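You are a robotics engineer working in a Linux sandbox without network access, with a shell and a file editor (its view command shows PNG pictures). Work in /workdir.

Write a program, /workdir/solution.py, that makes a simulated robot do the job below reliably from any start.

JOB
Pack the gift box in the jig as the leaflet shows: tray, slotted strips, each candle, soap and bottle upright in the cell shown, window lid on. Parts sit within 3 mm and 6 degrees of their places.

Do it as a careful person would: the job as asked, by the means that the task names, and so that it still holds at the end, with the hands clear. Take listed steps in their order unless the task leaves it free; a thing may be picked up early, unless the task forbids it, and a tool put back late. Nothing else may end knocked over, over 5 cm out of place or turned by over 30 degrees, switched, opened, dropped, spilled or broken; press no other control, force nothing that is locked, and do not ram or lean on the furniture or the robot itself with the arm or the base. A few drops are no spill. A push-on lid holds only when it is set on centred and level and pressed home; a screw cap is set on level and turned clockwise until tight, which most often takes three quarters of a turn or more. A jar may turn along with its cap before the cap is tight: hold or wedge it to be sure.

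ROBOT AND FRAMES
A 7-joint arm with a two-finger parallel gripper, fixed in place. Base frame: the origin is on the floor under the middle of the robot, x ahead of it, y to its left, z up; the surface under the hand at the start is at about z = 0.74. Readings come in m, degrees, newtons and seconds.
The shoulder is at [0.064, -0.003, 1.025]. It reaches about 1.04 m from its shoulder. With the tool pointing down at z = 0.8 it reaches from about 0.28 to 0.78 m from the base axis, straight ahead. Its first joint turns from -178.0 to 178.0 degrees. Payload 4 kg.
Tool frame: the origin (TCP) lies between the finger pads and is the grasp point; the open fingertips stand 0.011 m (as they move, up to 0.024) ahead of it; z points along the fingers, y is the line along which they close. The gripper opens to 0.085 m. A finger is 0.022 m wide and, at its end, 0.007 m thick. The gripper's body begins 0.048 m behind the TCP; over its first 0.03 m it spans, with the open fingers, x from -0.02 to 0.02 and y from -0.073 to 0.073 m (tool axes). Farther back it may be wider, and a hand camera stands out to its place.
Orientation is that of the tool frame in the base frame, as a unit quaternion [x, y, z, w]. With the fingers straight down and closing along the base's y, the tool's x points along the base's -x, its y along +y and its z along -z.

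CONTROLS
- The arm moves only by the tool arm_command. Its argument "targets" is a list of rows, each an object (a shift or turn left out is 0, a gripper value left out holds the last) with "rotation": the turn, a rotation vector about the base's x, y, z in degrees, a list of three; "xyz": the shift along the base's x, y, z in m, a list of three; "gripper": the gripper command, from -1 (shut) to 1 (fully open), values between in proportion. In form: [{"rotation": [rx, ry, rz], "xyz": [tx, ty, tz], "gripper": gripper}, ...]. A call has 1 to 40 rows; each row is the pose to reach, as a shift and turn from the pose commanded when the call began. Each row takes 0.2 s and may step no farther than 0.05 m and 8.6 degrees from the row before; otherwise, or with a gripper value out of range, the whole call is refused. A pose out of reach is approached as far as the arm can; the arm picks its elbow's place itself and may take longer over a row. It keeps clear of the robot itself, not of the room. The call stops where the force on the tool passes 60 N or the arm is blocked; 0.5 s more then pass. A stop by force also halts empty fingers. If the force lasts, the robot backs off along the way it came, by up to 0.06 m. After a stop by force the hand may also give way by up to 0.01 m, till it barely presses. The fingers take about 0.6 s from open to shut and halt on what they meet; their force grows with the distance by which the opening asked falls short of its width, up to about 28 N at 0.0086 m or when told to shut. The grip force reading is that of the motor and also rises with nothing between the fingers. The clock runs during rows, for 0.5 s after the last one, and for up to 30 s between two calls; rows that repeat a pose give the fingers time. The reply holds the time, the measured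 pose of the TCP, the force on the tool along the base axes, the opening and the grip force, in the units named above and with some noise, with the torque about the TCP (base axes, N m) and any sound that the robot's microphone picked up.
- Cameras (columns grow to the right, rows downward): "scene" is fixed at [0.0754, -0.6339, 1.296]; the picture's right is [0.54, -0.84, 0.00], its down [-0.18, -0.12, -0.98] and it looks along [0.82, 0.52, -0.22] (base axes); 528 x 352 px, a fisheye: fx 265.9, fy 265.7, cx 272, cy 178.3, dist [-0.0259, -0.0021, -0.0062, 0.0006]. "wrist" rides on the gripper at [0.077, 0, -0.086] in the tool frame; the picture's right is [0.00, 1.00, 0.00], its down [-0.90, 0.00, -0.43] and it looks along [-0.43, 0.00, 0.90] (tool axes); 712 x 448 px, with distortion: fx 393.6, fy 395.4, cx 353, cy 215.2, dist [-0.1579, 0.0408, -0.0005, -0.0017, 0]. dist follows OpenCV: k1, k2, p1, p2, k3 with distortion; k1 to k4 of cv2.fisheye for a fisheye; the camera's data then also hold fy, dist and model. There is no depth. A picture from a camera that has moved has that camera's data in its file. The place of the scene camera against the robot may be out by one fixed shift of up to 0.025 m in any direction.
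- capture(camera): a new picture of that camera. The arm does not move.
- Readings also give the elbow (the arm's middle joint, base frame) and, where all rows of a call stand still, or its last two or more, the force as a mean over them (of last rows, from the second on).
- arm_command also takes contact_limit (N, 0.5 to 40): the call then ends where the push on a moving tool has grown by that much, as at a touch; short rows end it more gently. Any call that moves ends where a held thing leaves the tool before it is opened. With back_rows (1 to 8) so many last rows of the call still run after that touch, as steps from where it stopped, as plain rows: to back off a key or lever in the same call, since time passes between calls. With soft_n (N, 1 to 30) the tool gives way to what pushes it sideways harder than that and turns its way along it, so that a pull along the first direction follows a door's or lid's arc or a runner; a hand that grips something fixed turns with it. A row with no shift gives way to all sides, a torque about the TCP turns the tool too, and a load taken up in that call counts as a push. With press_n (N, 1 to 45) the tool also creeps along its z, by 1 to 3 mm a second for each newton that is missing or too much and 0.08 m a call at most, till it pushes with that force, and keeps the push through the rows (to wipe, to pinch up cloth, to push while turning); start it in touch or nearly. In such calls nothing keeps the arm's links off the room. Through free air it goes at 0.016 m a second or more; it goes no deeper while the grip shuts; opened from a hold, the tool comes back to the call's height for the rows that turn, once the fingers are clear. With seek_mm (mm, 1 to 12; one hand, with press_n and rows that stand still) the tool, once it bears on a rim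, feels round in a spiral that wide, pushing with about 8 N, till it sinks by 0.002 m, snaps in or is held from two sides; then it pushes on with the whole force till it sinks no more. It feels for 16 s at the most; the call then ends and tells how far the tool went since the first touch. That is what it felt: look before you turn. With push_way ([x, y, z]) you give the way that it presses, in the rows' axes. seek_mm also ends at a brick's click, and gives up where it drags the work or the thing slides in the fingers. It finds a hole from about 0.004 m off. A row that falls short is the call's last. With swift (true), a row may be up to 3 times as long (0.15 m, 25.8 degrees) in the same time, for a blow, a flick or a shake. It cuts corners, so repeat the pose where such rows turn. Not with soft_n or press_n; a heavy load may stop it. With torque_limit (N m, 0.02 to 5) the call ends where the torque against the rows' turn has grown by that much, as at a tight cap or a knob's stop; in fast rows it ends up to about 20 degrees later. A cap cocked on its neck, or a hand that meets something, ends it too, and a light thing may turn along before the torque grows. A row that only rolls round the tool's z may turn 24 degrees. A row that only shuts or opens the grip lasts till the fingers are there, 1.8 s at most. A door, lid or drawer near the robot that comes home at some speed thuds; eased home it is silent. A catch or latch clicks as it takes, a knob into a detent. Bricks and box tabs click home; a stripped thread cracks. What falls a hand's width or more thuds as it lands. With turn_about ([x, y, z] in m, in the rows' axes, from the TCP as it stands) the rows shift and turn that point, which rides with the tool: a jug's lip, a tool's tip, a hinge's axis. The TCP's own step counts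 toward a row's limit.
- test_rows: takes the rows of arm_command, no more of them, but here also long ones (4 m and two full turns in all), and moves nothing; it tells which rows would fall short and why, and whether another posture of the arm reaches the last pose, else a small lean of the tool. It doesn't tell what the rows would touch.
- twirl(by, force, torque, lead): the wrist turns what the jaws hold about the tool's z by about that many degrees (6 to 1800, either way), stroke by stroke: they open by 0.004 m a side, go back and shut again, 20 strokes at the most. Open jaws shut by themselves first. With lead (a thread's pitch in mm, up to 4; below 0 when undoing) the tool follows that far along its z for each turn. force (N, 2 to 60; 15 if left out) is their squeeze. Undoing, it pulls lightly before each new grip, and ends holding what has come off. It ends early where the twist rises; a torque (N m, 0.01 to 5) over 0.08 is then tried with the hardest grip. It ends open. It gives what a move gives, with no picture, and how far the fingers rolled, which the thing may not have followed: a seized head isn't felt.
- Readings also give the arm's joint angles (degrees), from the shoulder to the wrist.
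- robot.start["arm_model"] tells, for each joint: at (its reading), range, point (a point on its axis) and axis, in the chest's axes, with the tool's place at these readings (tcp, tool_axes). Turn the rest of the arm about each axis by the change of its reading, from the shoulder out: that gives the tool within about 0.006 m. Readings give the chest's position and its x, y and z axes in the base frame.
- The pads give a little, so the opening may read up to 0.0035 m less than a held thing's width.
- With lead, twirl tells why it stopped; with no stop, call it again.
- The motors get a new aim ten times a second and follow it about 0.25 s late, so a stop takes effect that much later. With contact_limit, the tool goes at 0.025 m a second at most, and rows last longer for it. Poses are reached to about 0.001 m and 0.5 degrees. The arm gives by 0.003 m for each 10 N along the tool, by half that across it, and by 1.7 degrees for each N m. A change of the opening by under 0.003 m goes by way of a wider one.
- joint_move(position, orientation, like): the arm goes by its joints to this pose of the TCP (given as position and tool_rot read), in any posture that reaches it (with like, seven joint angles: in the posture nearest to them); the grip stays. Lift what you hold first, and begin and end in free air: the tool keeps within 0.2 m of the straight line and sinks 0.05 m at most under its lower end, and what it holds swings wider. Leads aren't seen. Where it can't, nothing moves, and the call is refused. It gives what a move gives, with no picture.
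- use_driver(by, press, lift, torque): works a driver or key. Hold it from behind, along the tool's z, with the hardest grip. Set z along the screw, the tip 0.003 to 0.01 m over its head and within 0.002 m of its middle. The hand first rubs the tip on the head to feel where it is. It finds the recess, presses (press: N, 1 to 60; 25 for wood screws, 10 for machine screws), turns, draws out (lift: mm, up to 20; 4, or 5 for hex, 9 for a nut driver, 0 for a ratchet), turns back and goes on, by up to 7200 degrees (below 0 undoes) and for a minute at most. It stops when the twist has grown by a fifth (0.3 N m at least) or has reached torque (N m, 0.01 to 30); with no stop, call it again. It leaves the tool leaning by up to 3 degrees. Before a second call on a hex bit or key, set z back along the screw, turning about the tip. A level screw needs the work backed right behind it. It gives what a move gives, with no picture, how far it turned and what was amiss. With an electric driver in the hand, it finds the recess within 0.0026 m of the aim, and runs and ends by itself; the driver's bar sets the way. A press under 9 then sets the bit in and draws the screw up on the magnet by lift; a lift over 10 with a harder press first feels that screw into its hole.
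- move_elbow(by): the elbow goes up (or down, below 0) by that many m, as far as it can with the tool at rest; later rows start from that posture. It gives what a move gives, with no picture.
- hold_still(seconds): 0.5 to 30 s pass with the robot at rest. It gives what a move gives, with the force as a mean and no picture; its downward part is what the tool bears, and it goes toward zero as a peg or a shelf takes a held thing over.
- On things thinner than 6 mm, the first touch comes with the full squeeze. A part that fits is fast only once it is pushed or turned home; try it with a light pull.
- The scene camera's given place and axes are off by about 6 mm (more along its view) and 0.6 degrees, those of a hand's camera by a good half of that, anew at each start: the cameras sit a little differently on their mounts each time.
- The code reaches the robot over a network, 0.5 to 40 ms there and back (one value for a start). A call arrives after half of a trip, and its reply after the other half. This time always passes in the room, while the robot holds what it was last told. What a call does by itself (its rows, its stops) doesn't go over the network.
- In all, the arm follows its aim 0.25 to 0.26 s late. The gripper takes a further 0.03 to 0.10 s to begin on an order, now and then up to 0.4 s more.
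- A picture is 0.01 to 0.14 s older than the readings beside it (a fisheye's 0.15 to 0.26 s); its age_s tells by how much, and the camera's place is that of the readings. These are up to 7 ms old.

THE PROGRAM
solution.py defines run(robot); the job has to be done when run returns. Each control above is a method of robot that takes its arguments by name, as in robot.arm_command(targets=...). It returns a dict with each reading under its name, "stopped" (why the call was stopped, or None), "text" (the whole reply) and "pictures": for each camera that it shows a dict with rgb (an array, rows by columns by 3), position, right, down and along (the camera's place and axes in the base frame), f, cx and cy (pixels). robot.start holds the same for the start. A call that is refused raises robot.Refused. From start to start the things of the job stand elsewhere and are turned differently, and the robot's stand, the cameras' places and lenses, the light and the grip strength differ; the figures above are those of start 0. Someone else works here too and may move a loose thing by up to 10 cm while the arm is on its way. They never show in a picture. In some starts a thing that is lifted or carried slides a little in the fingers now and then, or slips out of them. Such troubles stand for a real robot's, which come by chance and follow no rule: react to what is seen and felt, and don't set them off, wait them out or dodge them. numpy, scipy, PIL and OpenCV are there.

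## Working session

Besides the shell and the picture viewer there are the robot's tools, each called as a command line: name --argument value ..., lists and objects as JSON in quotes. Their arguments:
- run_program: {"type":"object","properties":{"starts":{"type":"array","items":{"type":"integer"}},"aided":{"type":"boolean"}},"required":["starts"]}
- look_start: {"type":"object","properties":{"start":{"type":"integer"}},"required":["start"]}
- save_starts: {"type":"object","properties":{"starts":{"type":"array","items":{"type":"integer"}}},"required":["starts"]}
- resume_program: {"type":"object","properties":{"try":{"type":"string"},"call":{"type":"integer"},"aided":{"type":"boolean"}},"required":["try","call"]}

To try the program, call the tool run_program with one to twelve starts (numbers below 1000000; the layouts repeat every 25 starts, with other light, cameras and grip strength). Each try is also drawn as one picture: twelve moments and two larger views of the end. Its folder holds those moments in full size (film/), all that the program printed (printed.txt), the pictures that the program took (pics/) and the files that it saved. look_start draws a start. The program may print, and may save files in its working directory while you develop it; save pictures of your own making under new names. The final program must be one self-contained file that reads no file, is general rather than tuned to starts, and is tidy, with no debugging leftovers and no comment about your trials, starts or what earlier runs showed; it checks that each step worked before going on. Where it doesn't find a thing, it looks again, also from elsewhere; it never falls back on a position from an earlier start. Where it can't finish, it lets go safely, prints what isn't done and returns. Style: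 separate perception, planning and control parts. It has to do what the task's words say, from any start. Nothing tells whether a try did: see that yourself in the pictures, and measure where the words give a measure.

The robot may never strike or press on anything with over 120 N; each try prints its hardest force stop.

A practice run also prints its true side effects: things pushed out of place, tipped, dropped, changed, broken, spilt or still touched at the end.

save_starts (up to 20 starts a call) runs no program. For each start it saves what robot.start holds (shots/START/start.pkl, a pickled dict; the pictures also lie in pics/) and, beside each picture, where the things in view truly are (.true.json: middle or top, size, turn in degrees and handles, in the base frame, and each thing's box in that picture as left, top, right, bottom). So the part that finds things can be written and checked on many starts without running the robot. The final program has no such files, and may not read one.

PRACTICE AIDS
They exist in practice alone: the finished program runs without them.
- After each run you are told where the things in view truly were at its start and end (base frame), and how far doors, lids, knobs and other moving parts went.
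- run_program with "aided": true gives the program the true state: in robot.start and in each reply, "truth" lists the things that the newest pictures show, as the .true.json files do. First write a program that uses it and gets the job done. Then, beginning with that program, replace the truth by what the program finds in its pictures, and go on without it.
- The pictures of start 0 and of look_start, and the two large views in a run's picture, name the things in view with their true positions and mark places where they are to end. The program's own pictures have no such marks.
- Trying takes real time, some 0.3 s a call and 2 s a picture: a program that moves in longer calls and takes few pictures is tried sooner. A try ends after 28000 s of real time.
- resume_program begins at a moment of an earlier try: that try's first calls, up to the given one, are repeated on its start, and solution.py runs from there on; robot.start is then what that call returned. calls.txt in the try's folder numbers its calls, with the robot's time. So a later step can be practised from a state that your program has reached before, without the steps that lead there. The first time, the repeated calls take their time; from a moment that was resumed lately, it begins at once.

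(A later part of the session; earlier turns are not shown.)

```bash
cd /workdir && cat src/25_goods.py src/27_parts.py
```

```text
# ======================================================================================
# Perception: the goods and the leaflet
# ======================================================================================

GOOD_COLOUR = {"candle": "candle", "soap": "soap", "bottle": "amber"}
ROUNDING = {"candle": 1.5 * MM, "soap": 3 * MM, "bottle": 1 * MM}
PRINTED_CHROMA = {"candle": (-0.08, -0.46), "soap": (0.46, -0.14), "bottle": (0.22, -0.17)}


def ring(eye, radius, height, half, look, way=0):
    """The "near" or "far" half of a circle round the axis; `way` points out of its face along the axis."""
    angles = np.radians(bearing(eye) + np.arange(5, 360, 10))
    radial = np.column_stack([np.cos(angles), np.sin(angles), np.zeros(len(angles))])
    near = radial @ eye > radius
    edge = Edges(radial * radius + height * Z, np.cross(Z, radial), np.tile(way * Z, (len(angles), 1)) if way else radial, look)
    return some(edge, near if half == "near" else ~near)


def flanks(eye, radius, low, high, look):
    """The two lines where a cylinder's side turns away from the eye."""
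    distance = norm(eye[:2])
    if distance < 2 * radius:
        return []
    sides = [turn(Z * (bearing(eye) + sign * np.degrees(np.arccos(radius / distance)))) @ X for sign in (-1, 1)]
    return [line(side * radius + low * Z, side * radius + high * Z, side, look, 3 * MM) for side in sides]


def end_face(eye, radius, height, way, look, rounding):
    """Edges of the rounded end of a cylinder that faces along `way` of its axis."""
    def rim(half, look, crease=False):
        core = ring(eye, radius - rounding, height - way * rounding, half, look)
        slant = unit(core.outward + way * Z)
        normal = slant if crease else unit(np.cross(core.along, core.points - eye))
        normal = normal * np.sign(np.sum(normal * slant, axis=1))[:, None]
        return core._replace(points=core.points + rounding * normal, outward=normal)

    if (eye[2] - height) * way > 0:
        return [rim("far", look), rim("near", "any", crease=True)]
    return [rim("near", look)]


def good_outline(kind):
    height, colour, rounding = GOOD_HEIGHT[kind], GOOD_COLOUR[kind], ROUNDING[kind]

    def candle(eye):
        ends = end_face(eye, GOOD_RADIUS, height, 1, colour, rounding) + end_face(eye, GOOD_RADIUS, 0, -1, colour, rounding)
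        return ends + flanks(eye, GOOD_RADIUS, 0, height, colour)

    def soap(eye):
        edges = end_face(eye, SOAP_RADIUS, height, 1, colour, rounding) + flanks(eye, SOAP_RADIUS, SOAP_BAND[1], height - rounding, colour)
        edges += end_face(eye, SOAP_RADIUS, 0, -1, "any", rounding) + flanks(eye, GOOD_RADIUS, rounding, SOAP_BAND[1], "any")
        if norm(eye[:2]) > 0.25 * norm(eye):
            edges += [ring(eye, GOOD_RADIUS, SOAP_BAND[0], "near", "any", 1), ring(eye, GOOD_RADIUS, SOAP_BAND[1], "near", colour, -1)]
        return edges

    def bottle(eye):
        cap = end_face(eye, CAP_RADIUS, height, 1, "any", rounding) + flanks(eye, CAP_RADIUS, CAP_FOOT, height, "any")
        glass = end_face(eye, GOOD_RADIUS, 0, -1, "any", rounding) + flanks(eye, GOOD_RADIUS, 0, BOTTLE_SHOULDER, "any")
        if norm(eye[:2]) > 0.25 * norm(eye):
            glass += [ring(eye, GOOD_RADIUS, z, "near", "bright", way) for z, way in zip(BOTTLE_LABEL, (-1, 1))]
        if eye[2] > 0.6 * norm(eye):
            far = ring(eye, GOOD_RADIUS, BOTTLE_SHOULDER, "far", colour)
            glass.append(some(far, ~crosses(box((CAP_RADIUS, CAP_RADIUS), CAP_FOOT, height), eye, far.points)))
            glass.append(ring(eye, CAP_RADIUS, CAP_FOOT, "near", colour, 1))
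        return cap + glass

    return {"candle": candle, "soap": soap, "bottle": bottle}[kind]


def top_outline(kind):
    """The edges of a good that show clearly while it stands in a cell."""
    height, rounding = GOOD_HEIGHT[kind], ROUNDING[kind]
    if kind == "bottle":
        return lambda eye: [ring(eye, CAP_FACE_RADIUS, height, half, "bright") for half in ("near", "far")]
    return lambda eye: end_face(eye, SOAP_RADIUS, height, 1, kind, rounding)[:1] + flanks(eye, SOAP_RADIUS, height - 0.012, height - rounding, kind)


def colour_cover(good, pictures):
    """The share of a good's coloured surface that shows this colour."""
    height = GOOD_HEIGHT[good.kind]
    radial = np.array([turn(Z * angle) @ X for angle in range(0, 360, 15)])
    if good.kind == "bottle":
        patches = [(radial * 0.015 + (BOTTLE_SHOULDER + 4 * MM) * Z, unit(radial + Z))]
    else:
        patches = [(radial * GOOD_RADIUS + share * height * Z, radial) for share in (0.15, 0.25, 0.75, 0.85)]
        patches += [(radial * 0.012 + end * height * Z, np.tile((2 * end - 1) * Z, (len(radial), 1))) for end in (0, 1)]
    points, normals = (np.concatenate(column) for column in zip(*patches))
    values = []
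    for picture in pictures:
        facing = np.sum(unit(local(good.pose, picture.eye) - points) * normals, axis=1) > 0.5
        values.extend(picture.sample(GOOD_COLOUR[good.kind], place(good.pose, points))[facing])
    return float(np.nanmean(values)) if np.isfinite(values).any() else 0.0


def refine_good(kind, guess, pictures, room=slack(5, 5, 4, 6, 6, 0.01)):
    """Fit a good's edges; the support of the result also weighs in its colour."""
    fit = fit_edges(guess, good_outline(kind), pictures, 3 * MM, room)
    return fit._replace(support=fit.support * min(1.0, colour_cover(Part(kind, fit.pose), pictures) / 0.6))


def resting_poses(kind, spot, ground):
    """Ways in which a good may rest about a spot: upright, leaning, and lying."""
    mark = 0.65 * GOOD_HEIGHT[kind]
    yield frame((*spot[:2], ground))
    for lean, count in ((9, 6), (17, 10)):
        for yaw in np.arange(count) * 360 / count:
            axis = turn(Z * yaw) @ turn(Y * lean) @ Z
            yield pointing((*spot[:2], ground + mark + 2 * MM) - mark * axis, axis)
    for yaw in range(0, 360 if kind == "bottle" else 180, 15):
        axis = turn(Z * yaw) @ X
        yield pointing((*spot[:2], ground + GOOD_RADIUS) - (mark if kind == "bottle" else GOOD_HEIGHT[kind] / 2) * axis, axis)


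def fit_good(kind, spot, pictures, ground=TABLE_HEIGHT):
    """The best pose of a good that was glimpsed at a spot, or None."""
    pictures = [p for p in pictures if p.shows(p.project(spot[None])).all()]
    pictures = sorted(pictures, key=lambda p: norm(p.eye - spot))[:3]
    if not pictures:
        return None
    shifts = lattice(21 * MM, 3 * MM, (0, MAT_THICKNESS))
    guesses = scan_edges(resting_poses(kind, spot, ground), shifts, good_outline(kind), pictures)
    return best_fit([refine_good(kind, guess, pictures) for guess in guesses[:3]], count=25)


def find_goods(pictures, near, within, kinds=tuple(GOOD_HEIGHT), ground=TABLE_HEIGHT):
    """All goods that rest at about the height `ground` within a distance of a point."""
    step = 3 * MM
    grid = ground_grid(near, within + 0.03, ground + 0.038, step)
    disc = cv2.getStructuringElement(cv2.MORPH_ELLIPSE, (13, 13)).astype(np.float32)
    fits = []
    for kind in kinds:
        stack = np.array([picture.sample(GOOD_COLOUR[kind], grid) for picture in pictures])
        shown = (np.nansum(stack, axis=0) / np.maximum(np.isfinite(stack).sum(axis=0), 1)).astype(np.float32)
        score = cv2.GaussianBlur(cv2.filter2D(shown, -1, disc / disc.sum()), (0, 0), 1.0)
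        score[norm(grid[..., :2] - near[:2]) > within] = 0
        for _ in range(8):
            at = np.unravel_index(score.argmax(), score.shape)
            if score[at] < (0.08 if kind == "bottle" else 0.25):
                break
            spot = grid[at]
            score[norm(grid - spot) < 0.036] = 0
            fit = fit_good(kind, spot, pictures, ground)
            if fit is not None:
                fits.append((fit.support, Part(kind, fit.pose)))
    goods = []
    for _, good in sorted(fits, key=lambda item: -item[0]):
        if all(norm(good.middle - other.middle) > 0.03 for other in goods):
            goods.append(with_top_up(good, pictures))
    return goods


def with_top_up(good, pictures):
    """A lying candle's top is the end with the wick, and a soap's is the end farther from its band."""
    if good.kind == "bottle" or tilt(good.pose) < 50:
        return good
    both = [good, Part(good.kind, good.pose @ frame(Z * GOOD_HEIGHT[good.kind], turn(X * 180)))]
    if good.kind == "candle":
        return max(both, key=lambda candidate: wick_contrast(candidate, pictures))
    return Part(good.kind, max((refine_good(good.kind, part.pose, pictures) for part in both), key=lambda fit: fit.count).pose)


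def wick_contrast(good, pictures):
    """How much the line that would be a candle's wick stands out from what lies beside it."""
    contrast = 0.0
    for picture in pictures:
        axis = good.pose[:3, 2]
        side = unit(np.cross(axis, picture.eye - good.top))
        points = good.top + np.arange(3, 7.1, 0.5)[:, None, None] * MM * axis + np.arange(-4, 4.1, 0.5)[:, None] * MM * side
        pixels = picture.project(points)
        if picture.shows(pixels).all():
            values = np.log(picture.read(picture.rgb, pixels) + 5)
            ridge = values[:, 4:-4] - (values[:, :-8] + values[:, 8:]) / 2
            contrast += norm(ridge).max(axis=1).mean()
    return contrast


def find_plan(pictures, jig):
    """The pose of the leaflet's view from above, with x to the right and y up, or None."""
    sheet = jig @ frame((0, 0.215, -JIG_THICKNESS), turn(X * (90 - LEAFLET_LEAN)))
    grid = ground_grid((0.09, 0.07), 0.16, 0.0, 2 * MM)
    layers = [(-evidence(pictures, "paper", place(sheet, grid), strict=False), slab(PLAN_HALF, 0.012, 0.008)),
              (evidence(pictures, "brown", place(sheet, grid), strict=False), slab(PLAN_HALF, 0.008, 0.008))]
    fits = []
    for _, pose in search(layers, grid, 0.065, np.arange(-9, 10, 3), keep=2):
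        sight = unit(place(sheet, pose[:3, 3]) - pictures[0].eye)
        centre = pictures[0].eye + sight * (place(sheet, PLAN_CENTRE[1] * Y)[2] - pictures[0].eye[2]) / sight[2]
        fits.append(fit_edges(frame(centre, sheet[:3, :3]), lambda eye: rectangle(PLAN_HALF, 0, "brown", spacing=3 * MM),
                              pictures, 8 * MM, slack(10, 10, 10, 4, 6, 4)))
    best = best_fit(fits, support=0.6)
    return None if best is None else best.pose


def cell_centre(row, column):
    """Rows count from the far side, columns from the left."""
    return np.array([(column - 1.5) * CELL, (1 - row) * CELL, 0.0])


def read_plan(pictures, plan):
    """The kind of good for each (row, column) as the leaflet shows it, or None if unclear."""
    scale = PLAN_HALF[0] / JIG_HALF[0]
    patch = ground_grid((0, 0), 0.009, 0.0, 2 * MM).reshape(-1, 3)
    layout = {}
    for cell in product(range(3), range(4)):
        points = place(plan, (cell_centre(*cell) + patch) * scale)
        seen = [(p, p.project(points)) for p in pictures if p.shows(p.project(points)).all()]
        if not seen:
            return None
        chroma = np.median(np.concatenate([p.read(p.chroma, pixels) for p, pixels in seen]), axis=0)
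        layout[cell] = min(PRINTED_CHROMA, key=lambda kind: norm(chroma - PRINTED_CHROMA[kind]))
    kinds = list(layout.values())
    return layout if all(kinds.count(kind) == 4 for kind in GOOD_HEIGHT) else None


# ======================================================================================
# Perception: keeping track of a part
# ======================================================================================

def outline_of(kind):
    if kind in STRIP_LENGTH:
        return strip_outline(kind)
    return good_outline(kind) if kind in GOOD_HEIGHT else {"tray": tray_outline, "lid": lid_outline}[kind]


def in_shadow(outline):
    """In the hand's shadow, cardboard loses its colour."""
    return lambda eye: [edge._replace(look="any") if edge.look == "brown" else edge for edge in outline(eye)]


def refit(part, pictures):
    """The pose of a part that rests near where it was last seen, or None if it is not there."""
    if part.kind in GOOD_HEIGHT:
        fits = [refine_good(part.kind, part.pose, pictures, slack(5, 5, 1 if tilt(part.pose) < 50 else 5, 2, 2, 0.01))]
        if tilt(part.pose) < 5:
            upright = refine_good(part.kind, level(part.pose), pictures, slack(5, 5, 0.3, 0.1, 0.1, 0.01))
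            fits = [upright._replace(count=1.25 * upright.count)] + fits
        fit = best_fit(fits, count=20)
    elif part.kind in STRIP_LENGTH:
        outline, room = strip_outline(part.kind, PAD_THICKNESS - STRIP_FOOT), slack(5, 4, 0.5, 2, 0.3, 2)
        fit = best_fit([fit_edges(part.pose, outline, pictures, 4 * MM, room)])
        fit = fit or best_fit([fit_edges(part.pose, in_shadow(outline), pictures, 2.5 * MM, room)])
    else:
        fit = best_fit([(refine_tray if part.kind == "tray" else refine_lid)(part.pose, pictures, 5 * MM)], support=0.45)
    return None if fit is None else fit.pose


def uncovered(outline, pose, covers):
    """An outline less what other parts hide of it."""
    def visible(eye):
        edges = outline(eye)
        for cover in covers:
            for corners in BODY[cover.kind]:
                into = inverse(cover.pose) @ pose
                edges = [some(edge, ~crosses(corners, place(into, eye), place(into, edge.points))) for edge in edges]
        return edges
    return visible


def refit_rim(tray, pictures, strips, goods):
    """The pose of the tray in the jig, judged by its rim and the tops of the strips in it, or None."""
    tops = []
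    for strip in strips:
        for edge in rectangle((STRIP_LENGTH[strip.kind] / 2, STRIP_THICKNESS / 2), STRIP_HEIGHT, "bright", spacing=12 * MM)[2:]:
            tops.append(Edges(place(strip.seat, edge.points), *(way @ strip.seat[:3, :3].T for way in edge[1:3]), edge.look))
    outline = uncovered(lambda eye: tray_rim(eye) + tops, tray, goods)
    fit = best_fit([fit_edges(tray, outline, pictures, reach, slack(4, 4, 0.1, 0.1, 0.1, 1)) for reach in (2 * MM, 5 * MM)], support=0.5)
    return None if fit is None else fit.pose


def refit_in_cell(part, pictures):
    """The pose of a good that stands upright in its cell, of which only the top shows, or None."""
    outline = top_outline(part.kind)
    guess, = scan_edges([part.pose], lattice(7.5 * MM, 1.5 * MM), outline, pictures)
    fit = best_fit([fit_edges(guess, outline, pictures, 2 * MM, slack(3, 3, 0.3, 0.1, 0.1, 0.01))], support=0.55, count=12)
    return None if fit is None else fit.pose


def refit_held(part, picture):
    """The pose of a part between the pads: as it was taken, unless it has clearly slid or swivelled."""
    outline, tool = in_shadow(outline_of(part.kind)), picture.tool
    across = np.abs(part.pose[:3, :3].T @ tool[:3, 1]) > 0.7
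    loose = slack(*np.where(across, 0.3, 4), *np.where(across, 3, 0.5))
    tight = np.minimum(loose, slack(4, 4, 0.3, 0.2, 0.2, 0.5))
    slides, swivels = lattice(12 * MM, 2 * MM) @ tool[:3, [0, 2, 1]].T, range(-20, 21, 4)
    if part.kind in GOOD_HEIGHT:
        loose[5], tight = 0.01, slack(0.3, 0.3, 0.3, 0.2, 0.2, 0.01)
    elif part.kind in STRIP_LENGTH:
        loose, slides, swivels = tight, np.outer(np.arange(-14, 15) * MM, part.pose[:3, 0]), [0]
    guesses = scan_edges([swung(part.pose, tool[:3, 3], tool[:3, 1] * angle) for angle in swivels], slides, outline, [picture], MM)
    taken = max((fit_edges(part.pose, outline, [picture], reach, tight) for reach in (1.5 * MM, 5 * MM)), key=lambda fit: fit.count)
    slid = best_fit([fit_edges(guess, outline, [picture], 2 * MM, loose) for guess in guesses[:3]], count=1.3 * taken.count + 3)
    return slid.pose if slid else taken.pose if taken.support > 0.4 else part.pose


def find_part(part, pictures, within, others):
    """The pose of a part that may be anywhere within a distance of where it was, or None."""
    if part.kind in GOOD_HEIGHT:
        found = [good for ground in (0, JIG_THICKNESS, JIG_THICKNESS + TRAY_HEIGHT - 4 * MM)
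                 for good in find_goods(pictures, part.middle, within, [part.kind], TABLE_HEIGHT + ground)
                 if all(norm(good.middle - other.middle) > 0.025 for other in others)]
        fit = best_fit([refine_good(part.kind, good.pose, pictures) for good in found], count=25)
    elif part.kind in STRIP_LENGTH:
        fit = None
    else:
        fit = (find_tray if part.kind == "tray" else find_lid)(pictures, part.middle, within)
    return None if fit is None else fit.pose
```

```bash
cd /workdir && cat src/30_planning.py src/40_control.py
```

```text
# ======================================================================================
# Planning: what the arm reaches, and the room that the hand and the things take up
# ======================================================================================

SHOULDER = np.array([0.06, 0.0, 1.025])
UPPER_ARM, FOREARM, WRIST_TO_TCP = 0.4208, 0.3143, 0.3095
LENS, SIGHT = np.array([0.077, 0.0, -0.086]), unit(np.array([-0.25, 0.0, 0.99]))
WIDE_OPEN, FINGER_HALF = 0.085, 11 * MM
HOVER, CRUISE_HEIGHT = 0.075, TABLE_HEIGHT + 0.085

# A box, or the cylinder within it, given by two corners in the frame `pose`.
Solid = namedtuple("Solid", "pose corners round", defaults=[False])


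def hand_axes(heading, pitch=0.0):
    """Fingers down and camera toward `heading`; a pitch below 0 leans the fingertips that way too."""
    return turn(Z * heading) @ turn(Y * pitch) @ turn(X * 180)


def raised(pose, height):
    return shifted(pose, Z * height)


def posture(tool):
    """The joint angles for a pose of the tool with the elbow up, and the distance from shoulder to wrist."""
    wrist = place(tool, -WRIST_TO_TCP * Z) - SHOULDER
    span = norm(wrist)
    elbow = np.arccos(np.clip((span ** 2 - UPPER_ARM ** 2 - FOREARM ** 2) / (2 * UPPER_ARM * FOREARM), -1, 1))
    lift = angle_between(wrist, Z) - bearing((UPPER_ARM + FOREARM * np.cos(elbow), FOREARM * np.sin(elbow)))
    hand = (turn(Z * bearing(wrist)) @ turn(Y * (lift + np.degrees(elbow)))).T @ tool[:3, :3]
    wrist_joints = -bearing(hand[:, 2]), angle_between(hand[:, 2], Z), bearing(hand[2])
    return np.array([bearing(wrist), lift, 0.0, np.degrees(elbow), *wrist_joints]), span


def reachable(tool, strict=True):
    """Plans are strict, so that there is room left for corrections."""
    joints, span = posture(tool)
    spare = 1.0 if strict else 0.0
    return (0.27 + 0.02 * spare < span < 0.728 - 0.012 * spare and abs(joints[4]) < 110 - 20 * spare
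            and 12 + 8 * spare < joints[5] < 114 - 5 * spare and abs(joints[6]) < 170 - 12 * spare)


def walls(inner, outer, height):
    ends = [np.array([(inner[0], -outer[1], 0), (outer[0], outer[1], height)]),
            np.array([(-outer[0], inner[1], 0), (outer[0], outer[1], height)])]
    return ends + [corners * (-1, -1, 1) for corners in ends]


BODY = {
    "tray": walls(RIM_INNER, TRAY_HALF, TRAY_HEIGHT) + [box(TRAY_HALF, 0, TRAY_FLOOR)],
    "lid": [box(LID_HALF, 0, LID_HEIGHT), box(BOW_HALF, LID_HEIGHT, LID_HEIGHT + BOW_HEIGHT)],
    "bottle": [box([GOOD_RADIUS] * 2, 0, CAP_FOOT - 4 * MM), box([CAP_RADIUS] * 2, 0, HEIGHT["bottle"])],
    **{kind: [box([GOOD_RADIUS] * 2, 0, HEIGHT[kind])] for kind in ("candle", "soap")},
    **{kind: [box((length / 2, STRIP_THICKNESS / 2), 0, STRIP_HEIGHT)] for kind, length in STRIP_LENGTH.items()},
}


def solids(part):
    return [Solid(part.pose, corners, part.kind in GOOD_HEIGHT) for corners in BODY[part.kind]]


def furniture(bench, jig, pad, plan):
    """The bench with the wall at its left end, the jig, the pad and the leaflet, as far as they are known."""
    shapes = [(frame(), box((2, 2), 0, TABLE_HEIGHT)), (bench, np.array([(-1.5, -1, -1), (-0.58, 1, 1)])),
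              (jig, box(JIG_HALF, -JIG_THICKNESS, 0)), (pad, np.column_stack([PAD_CORNERS, (-PAD_THICKNESS, 0)])),
              (plan, np.array([(*-PLAN_CENTRE, -0.1), (*(LEAFLET_SIZE - PLAN_CENTRE), 0.005)]))]
    return [Solid(pose, corners) for pose, corners in shapes if pose is not None]


def distances(solid, points):
    half = np.abs(solid.corners[1] - solid.corners[0]) / 2
    own = np.abs(local(solid.pose, points) - solid.corners.mean(axis=0))
    over = np.stack([norm(own[..., :2]), own[..., 2]], axis=-1) - half[1:] if solid.round else own - half
    return norm(np.maximum(over, 0)) + np.minimum(over.max(axis=-1), 0)


def skin(corners, spacing):
    """Points all over the faces of a box."""
    ticks = [np.linspace(a, b, int(abs(b - a) / spacing) + 2) for a, b in corners.T]
    points = np.array(list(product(*ticks)))
    return points[np.any((points == corners[0]) | (points == corners[1]), axis=1)]


def part_skin(kind):
    points = np.concatenate([skin(corners, 0.015) for corners in BODY[kind]])
    if kind in GOOD_HEIGHT:
        points[:, :2] *= GOOD_RADIUS / np.maximum(norm(points[:, :2]), GOOD_RADIUS)[:, None]
    return points


def hand_skin(opening):
    sections = [piece[:4] + share * (piece[4:] - piece[:4]) for piece in finger_pieces(opening) for share in np.linspace(0, 1, 6)]
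    finger = np.unique(np.concatenate([skin(section[[0, 3]], 0.012) for section in sections]), axis=0)
    body = [skin(np.array(corners), 0.025) for corners in (
        [(-0.020, -0.045, -0.078), (0.020, 0.045, -0.048)],
        [(-0.072, -0.045, -0.125), (0.107, 0.045, -0.072)],
        [(-0.048, -0.048, -0.350), (0.082, 0.048, -0.125)])]
    return np.concatenate([finger, finger * (1, -1, 1)] + body)


def clearance(points, obstacles, enough):
    """The least distance from points to obstacles, or `enough` if it is more."""
    low, high = points.min(axis=0), points.max(axis=0)
    least = enough
    for solid in obstacles:
        if distances(solid, (low + high) / 2) < norm(high - low) / 2 + least:
            least = min(least, distances(solid, points).min())
    return least


# ======================================================================================
# Planning: paths and viewpoints
# ======================================================================================

ROW_SHIFT, ROW_TURN = 0.045, 7.8


def eased(rows):
    """Shares of the way for a move that takes so many rows at full speed, with a soft start and end."""
    count = int(rows) + 1
    while True:
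        speeds = np.minimum(1, np.minimum(np.arange(count) + 1, count - np.arange(count)) / 2.5)
        if speeds.sum() >= rows:
            return np.cumsum(speeds) / speeds.sum()
        count += 1


def straight(start, goal):
    shift, swing = apart(start, goal)
    return [blend(start, goal, share) for share in eased(max(shift / ROW_SHIFT, swing / ROW_TURN))]


def polar(tool):
    """Bearing and distance from the arm's first axis, height, heading against the bearing, pitch and roll."""
    offset = tool[:3, 3] - SHOULDER
    heading, pitch, roll = Rotation.from_matrix(tool[:3, :3] @ turn(X * 180)).as_euler("ZYX", degrees=True)
    return np.array([bearing(offset), norm(offset[:2]), tool[2, 3], wrap(heading - bearing(offset)), pitch, roll])


def from_polar(values):
    azimuth, radius, height, spin, pitch, roll = values
    position = SHOULDER * (1, 1, 0) + turn(Z * azimuth) @ (radius, 0, height)
    return frame(position, hand_axes(azimuth + spin, pitch) @ turn(X * roll))


def arc(start, goal):
    """A path round the arm's first axis, on which the wrist never winds past its stop."""
    first, change = polar(start), polar(goal) - polar(start)
    probes = [from_polar(first + share * change) for share in np.linspace(0, 1, 9)]
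    rows = 8 * np.max([np.divide(apart(a, b), (ROW_SHIFT, ROW_TURN)) for a, b in zip(probes, probes[1:])])
    return [from_polar(first + share * change) for share in eased(rows)]


def route(start, goal, points, obstacles):
    """A path up, over and down for a hand whose surface, with its load, is `points`."""
    def aloft(tool, height):
        return raised(tool, max(0.0, height - place(tool, points)[:, 2].min()))

    def drawn_in(tool, radius):
        values = polar(tool)
        return from_polar([values[0], min(values[1], radius), *values[2:]])

    ways = product((9, 0.62, 0.55, 0.48), (0, 0.02, 0.05, 0.12, -0.025, -0.05))
    for radius, extra in sorted(ways, key=lambda way: max(way[1], -10 * way[1]) - min(way[0], 0.7)):
        first, last = aloft(start, CRUISE_HEIGHT + extra), aloft(goal, CRUISE_HEIGHT + extra)
        stops = [first, drawn_in(first, radius), drawn_in(last, radius), last]
        over = [pose for a, b in zip(stops, stops[1:]) if not np.allclose(a, b, atol=1e-4) for pose in arc(a, b)]
        room = min(0.008, *(0.8 * clearance(place(end, points), obstacles, 1.0) for end in (first, last)))
        if room > 0.003 and all(reachable(pose, strict=False) for pose in over + ([first] if first[2, 3] > start[2, 3] else [])) and \
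                all(clearance(place(pose, points), obstacles, room) >= room for pose in over):
            up, down = (straight(a, b) if abs(a[2, 3] - b[2, 3]) > 0.1 * MM else [] for a, b in ((start, first), (last, goal)))
            return up + over + down
    raise Trouble("there is no free path")


def viewpoint(target, distance, obstacles, spin=0.0, pitch=-20.0, lean=0.0):
    """A pose from which the camera sees `target`; `lean` tips its gaze away from the robot."""
    azimuth, points = bearing(target - SHOULDER), hand_skin(WIDE_OPEN)
    for share, extra in product((1, 0.6, 0), sorted(range(-40, 41, 5), key=abs)):
        axes = turn(Z * azimuth) @ turn(Y * -(lean + extra)) @ hand_axes(share * spin, pitch)
        tool = frame(target - axes @ (LENS + SIGHT * distance), axes)
        if reachable(tool) and clearance(place(tool, points), obstacles, 0.02) >= 0.02:
            return tool
    raise Trouble("there is no place to look from")


# ======================================================================================
# Planning: grasps
# ======================================================================================

# The tool's pose in the part's frame, the width between the pads when they hold it,
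# the openings for taking it and for letting it go, and how much this grip is disliked.
Grip = namedtuple("Grip", "tool width approach release cost")
# A grip with its cost where it is used, and the likeness of the part that it refers to.
Choice = namedtuple("Choice", "cost grip pose")
DIP_ANGLE = {"long": 6.0, "short": 10.0}
OVERHANG = 68 * MM  # of a wall or strip beyond the fingers, so that its end is in the picture


def pinch(point, heading, pitch, depth, width):
    """The tool aimed at a point on top of a part, with the lowest corner of its fingers `depth` below it."""
    axes, angle = hand_axes(heading, pitch), np.radians(pitch)
    ahead = (depth - FINGER_HALF * abs(np.sin(angle))) / np.cos(angle)
    return frame(point + axes[:, 2] * (ahead - fingertip(width)), axes)


def grips(kind):
    """The grips with which a part can be put into its place."""
    top = Z * HEIGHT[kind]
    if kind == "tray":
        middle, width = (RIM_OUTER + RIM_INNER) / 2, RIM_OUTER - RIM_INNER
        spots = [((RIM_OUTER[0] - OVERHANG, side * middle[1], 0), 0, width[1], 0.0) for side in (-1, 1)]
        spots += [((side * middle[0], RIM_OUTER[1] - OVERHANG, 0), 90, width[0], 1.5) for side in (-1, 1)]
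        spots += [((CELL / 2, side * middle[1], 0), 0, width[1], 2.5) for side in (-1, 1)]
        return [Grip(pinch(top + spot, heading, pitch, 18 * MM, w), w, 0.022, 0.016, cost + abs(pitch) / 15)
                for spot, heading, w, cost in spots for pitch in range(-30, 31, 10)]
    if kind in STRIP_LENGTH:
        spot = top + X * (STRIP_LENGTH[kind] / 2 - OVERHANG)
        return [Grip(pinch(spot, 0, pitch, depth * MM, STRIP_THICKNESS), STRIP_THICKNESS, opening * MM, 0.014, cost + abs(pitch) / 10)
                for depth, opening, cost in ((21, 18, 0), (17, 14, 1), (14, 13, 2.5)) for pitch in range(-30, 21, 5)]
    if kind == "lid":
        return [bow_grip(0, pitch, 0.045) for pitch in range(-30, 31, 10)]
    width = 2 * (CAP_RADIUS if kind == "bottle" else GOOD_RADIUS)
    depth = min(15 * MM, HEIGHT[kind] + TRAY_FLOOR - TRAY_HEIGHT - 2 * MM)
    return [Grip(pinch(top, 0, pitch, depth, width), width, width + 0.018, width + 0.008, abs(pitch + 3) / 15)
            for pitch in (0, -10, 10, -20, 20, -30, 30, -45, 45)]


def bow_grip(skew, pitch, opening):
    width = 2 * BOW_HALF[1]
    tool = pinch(Z * (LID_HEIGHT + BOW_HEIGHT), skew, pitch, BOW_HEIGHT - 2 * MM, width)
    return Grip(tool, width, opening, opening, abs(skew) / 10 + abs(pitch) / 15)


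def makeshift_grips(kind):
    """Further grips, which are only good for moving a part to where it can be taken properly."""
    if kind == "lid":
        return [bow_grip(skew, pitch, 0.045 + abs(skew) * 0.8 * MM) for skew in range(-50, 51, 10) for pitch in range(-55, 1, 5)]
    if kind in GOOD_HEIGHT:
        width, side = 2 * GOOD_RADIUS, frame(Z * 0.024, turn(Y * 90))
        return [Grip(side @ pinch(Z * 0, heading, pitch, 13 * MM, width), width, width + 0.018, width + 0.012, abs(pitch) / 15)
                for heading in (0, 180) for pitch in range(-40, 41, 20)]
    return []


def resting_places(kind, pad):
    """Poses on the pad in which a part may be put down for a while."""
    if kind in STRIP_LENGTH:
        return [pad @ frame(Y * (index * STRIP_PITCH + side * 9 * MM)) for index in range(-2, 3) for side in (-1, 1)]
    if kind == "lid":
        return [pad @ flat(Y * y, yaw) for y in (-0.02, 0.03, 0.08) for yaw in range(0, 180, 15)]
    spots = [(0.09, -1.5 * STRIP_PITCH, 0), (0.0, -0.5 * STRIP_PITCH, 0)]
    lying = frame((-HEIGHT[kind] / 2, 0, GOOD_RADIUS), turn(Y * 90))
    return [pad @ frame(spot) for spot in spots] + [pad @ flat(spot, yaw) @ lying for spot in spots for yaw in range(0, 360, 45)]


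def likenesses(part):
    """The poses in which a part looks the same as it does now."""
    return [part.pose @ flat((0, 0, 0), yaw) for yaw in range(0, 360, 15 if part.kind in GOOD_HEIGHT else 180)]


def nearest_likeness(part, pose):
    return min(likenesses(part), key=lambda likeness: apart(likeness, pose)[1])


def easiest(part, tool_in_part, opening, obstacles, near, strict=True, dip=0.0):
    """Of a part's likenesses, the one for which the hand is best placed: (cost, pose), or (inf, None).

    The arm must also be able to tip the part's front end down by `dip`.
    """
    points, options = hand_skin(opening), []
    for pose in likenesses(part):
        tool = pose @ tool_in_part
        tipped = raised(swung(tool, tool[:3, 3], pose[:3, 1] * dip), 0.055)
        if tool[2, 2] < -0.5 and all(reachable(stage, strict) for stage in (tool, raised(tool, HOVER), tipped)):
            spin, slant = polar(tool)[3], 180 - tilt(tool)
            options.append((abs(spin - polar(near)[3]) / 200 * (1 + (slant / 35) ** 4) + (spin / 150) ** 4, pose))
    best = np.inf, None
    for cost, pose in sorted(options, key=lambda option: option[0]):
        if cost < best[0]:
            hand = place(pose @ tool_in_part, points)
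            room = clearance(hand, obstacles, 6 * MM)
            if room > 0.3 * MM and cost + (6 - room / MM) ** 2 / 8 < best[0]:
                best = cost + (6 - room / MM) ** 2 / 8, pose
    return best


def choose_grip(part, goal, choices, obstacles, near):
    """The grip that best suits a part both where it is and at its goal."""
    best = Choice(np.inf, None, None)
    for grip in sorted(choices, key=lambda grip: grip.cost):
        if grip.cost < best.cost:
            taking, pose = easiest(part, grip.tool, grip.approach, obstacles, near)
            if grip.cost + taking < best.cost:
                leaving, _ = easiest(Part(part.kind, goal), grip.tool, grip.release, obstacles, pose @ grip.tool,
                                     dip=DIP_ANGLE.get(part.kind, 0.0))
                best = min(best, Choice(grip.cost + taking + leaving, grip, pose), key=lambda choice: choice.cost)
    return best


def free_places(kind, places, obstacles):
    points = part_skin(kind)
    above = points[points[:, 2] > 0.02] if kind in STRIP_LENGTH else points
    return [pose for pose in places if clearance(place(raised(pose, 5 * MM), above), obstacles, 1.0) > 4 * MM]


def choose_detour(part, goal, places, obstacles, near):
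    """A grip for moving a part to a place from where it can go on to its goal, and that place."""
    onward = [choose_grip(Part(part.kind, pose), goal, grips(part.kind), obstacles, near).cost for pose in places]
    choices = [grip for grip in grips(part.kind) + makeshift_grips(part.kind)
               if easiest(part, grip.tool, grip.approach, obstacles, near)[1] is not None]
    best = np.inf, Choice(np.inf, None, None), None
    for cost, pose in zip(onward, places):
        if cost < best[0]:
            choice = choose_grip(part, pose, choices, obstacles, near)
            best = min(best, (cost + choice.cost, choice, pose), key=lambda option: option[0])
    return best[1:]

# ======================================================================================
# Control
# ======================================================================================

class Hand:
    """Moves the arm and the gripper, and keeps the latest readings."""

    def __init__(self, robot):
        self.robot, self.camera = robot, Camera()
        self._read(robot.start)
        self.aim, self.squeezing = self.pose, False
        self.tool_in_camera = inverse(camera_pose(robot.start["pictures"]["wrist"])) @ self.pose

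    def _read(self, reply):
        self.pose = frame(reply["position"], Rotation.from_quat(reply["tool_rot"]).as_matrix())
        self.opening, self.force, self.moment = reply["gripper_width"], np.array(reply["wrist_force"]), np.array(reply["moment"])
        self.joints, self.stopped = np.array(reply["joint angles"]), reply["stopped"]

    def _call(self, control, **arguments):
        try:
            reply = getattr(self.robot, control)(**arguments)
        except self.robot.Refused as refusal:
            raise Trouble(f"the robot refused: {refusal}") from refusal
        if "position" in reply:
            self._read(reply)
        return reply

    def look(self):
        data = self._call("capture", camera="wrist")["pictures"]["wrist"]
        self.pose = camera_pose(data) @ self.tool_in_camera
        return Picture(data, self.camera, self.pose, self.opening)

    def follow(self, path, opening=None, **options):
        """Pass through poses, one row each. Returns whether the robot got to the end."""
        self.squeezing = self.squeezing if opening is None else opening == 0
        while path:
            rows = []
            for pose in path[:40]:
                swing = turn_vector(pose[:3, :3] @ self.aim[:3, :3].T)
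                if norm(swing) > 165:
                    break
                rows.append({"xyz": (pose[:3, 3] - self.aim[:3, 3]).tolist(), "rotation": swing.tolist()})
                if opening is not None:
                    rows[-1]["gripper"] = float(np.clip(2 * opening / WIDE_OPEN - 1, -1, 1))
            self._call("arm_command", targets=rows, **options)
            self.aim, path = self.pose if self.stopped else path[len(rows) - 1], path[len(rows):]
            if self.stopped or apart(self.pose, self.aim)[0] > 8 * MM:
                return False
        return True

    def move(self, path, opening=None):
        if not self.follow(path, opening):
            raise Trouble(f"a move ended early ({self.stopped})")

    def go(self, goal, opening=None):
        self.move(straight(self.aim, goal), opening)

    def settle(self, goal, within=0.9 * MM):
        """The arm wanders a little while it moves; take that out by small steps."""
        for _ in range(4):
            shift, swing = apart(self.pose, goal)
            if shift < within and swing < 0.5:
                break
            self.aim = self.pose
            self.go(blend(self.pose, goal, 0.8))
        self.aim = self.pose

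    def feel(self, goal, force, step=5 * MM, **options):
        """Move slowly toward a pose until something pushes back. Returns how much of the way was left."""
        shift, swing = apart(self.aim, goal)
        way, count = unit(goal[:3, 3] - self.aim[:3, 3]), int(np.ceil(max(shift / step, swing / 1.5, 1)))
        self.follow([blend(self.aim, goal, (k + 1) / count) for k in range(count)], contact_limit=force, **options)
        left = (goal[:3, 3] - self.pose[:3, 3]) @ way
        if not self.stopped and left > 3 * MM:
            self.follow([shifted(self.aim, -way * left)])
        return left

    def press(self, path, way, force):
        """Follow a path while pushing another way with a steady force."""
        self.follow(path, press_n=force, push_way=list(map(float, way)))
        self.aim = self.pose

    def grip(self, opening):
        self.follow([self.aim], opening)

    def swing_to(self, tool):
        """Go to a pose by the joints, with the elbow up."""
        self._call("joint_move", position=tool[:3, 3].tolist(), like=posture(tool)[0].tolist(),
                   orientation=Rotation.from_matrix(tool[:3, :3]).as_quat().tolist())
        self.aim = self.pose
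```

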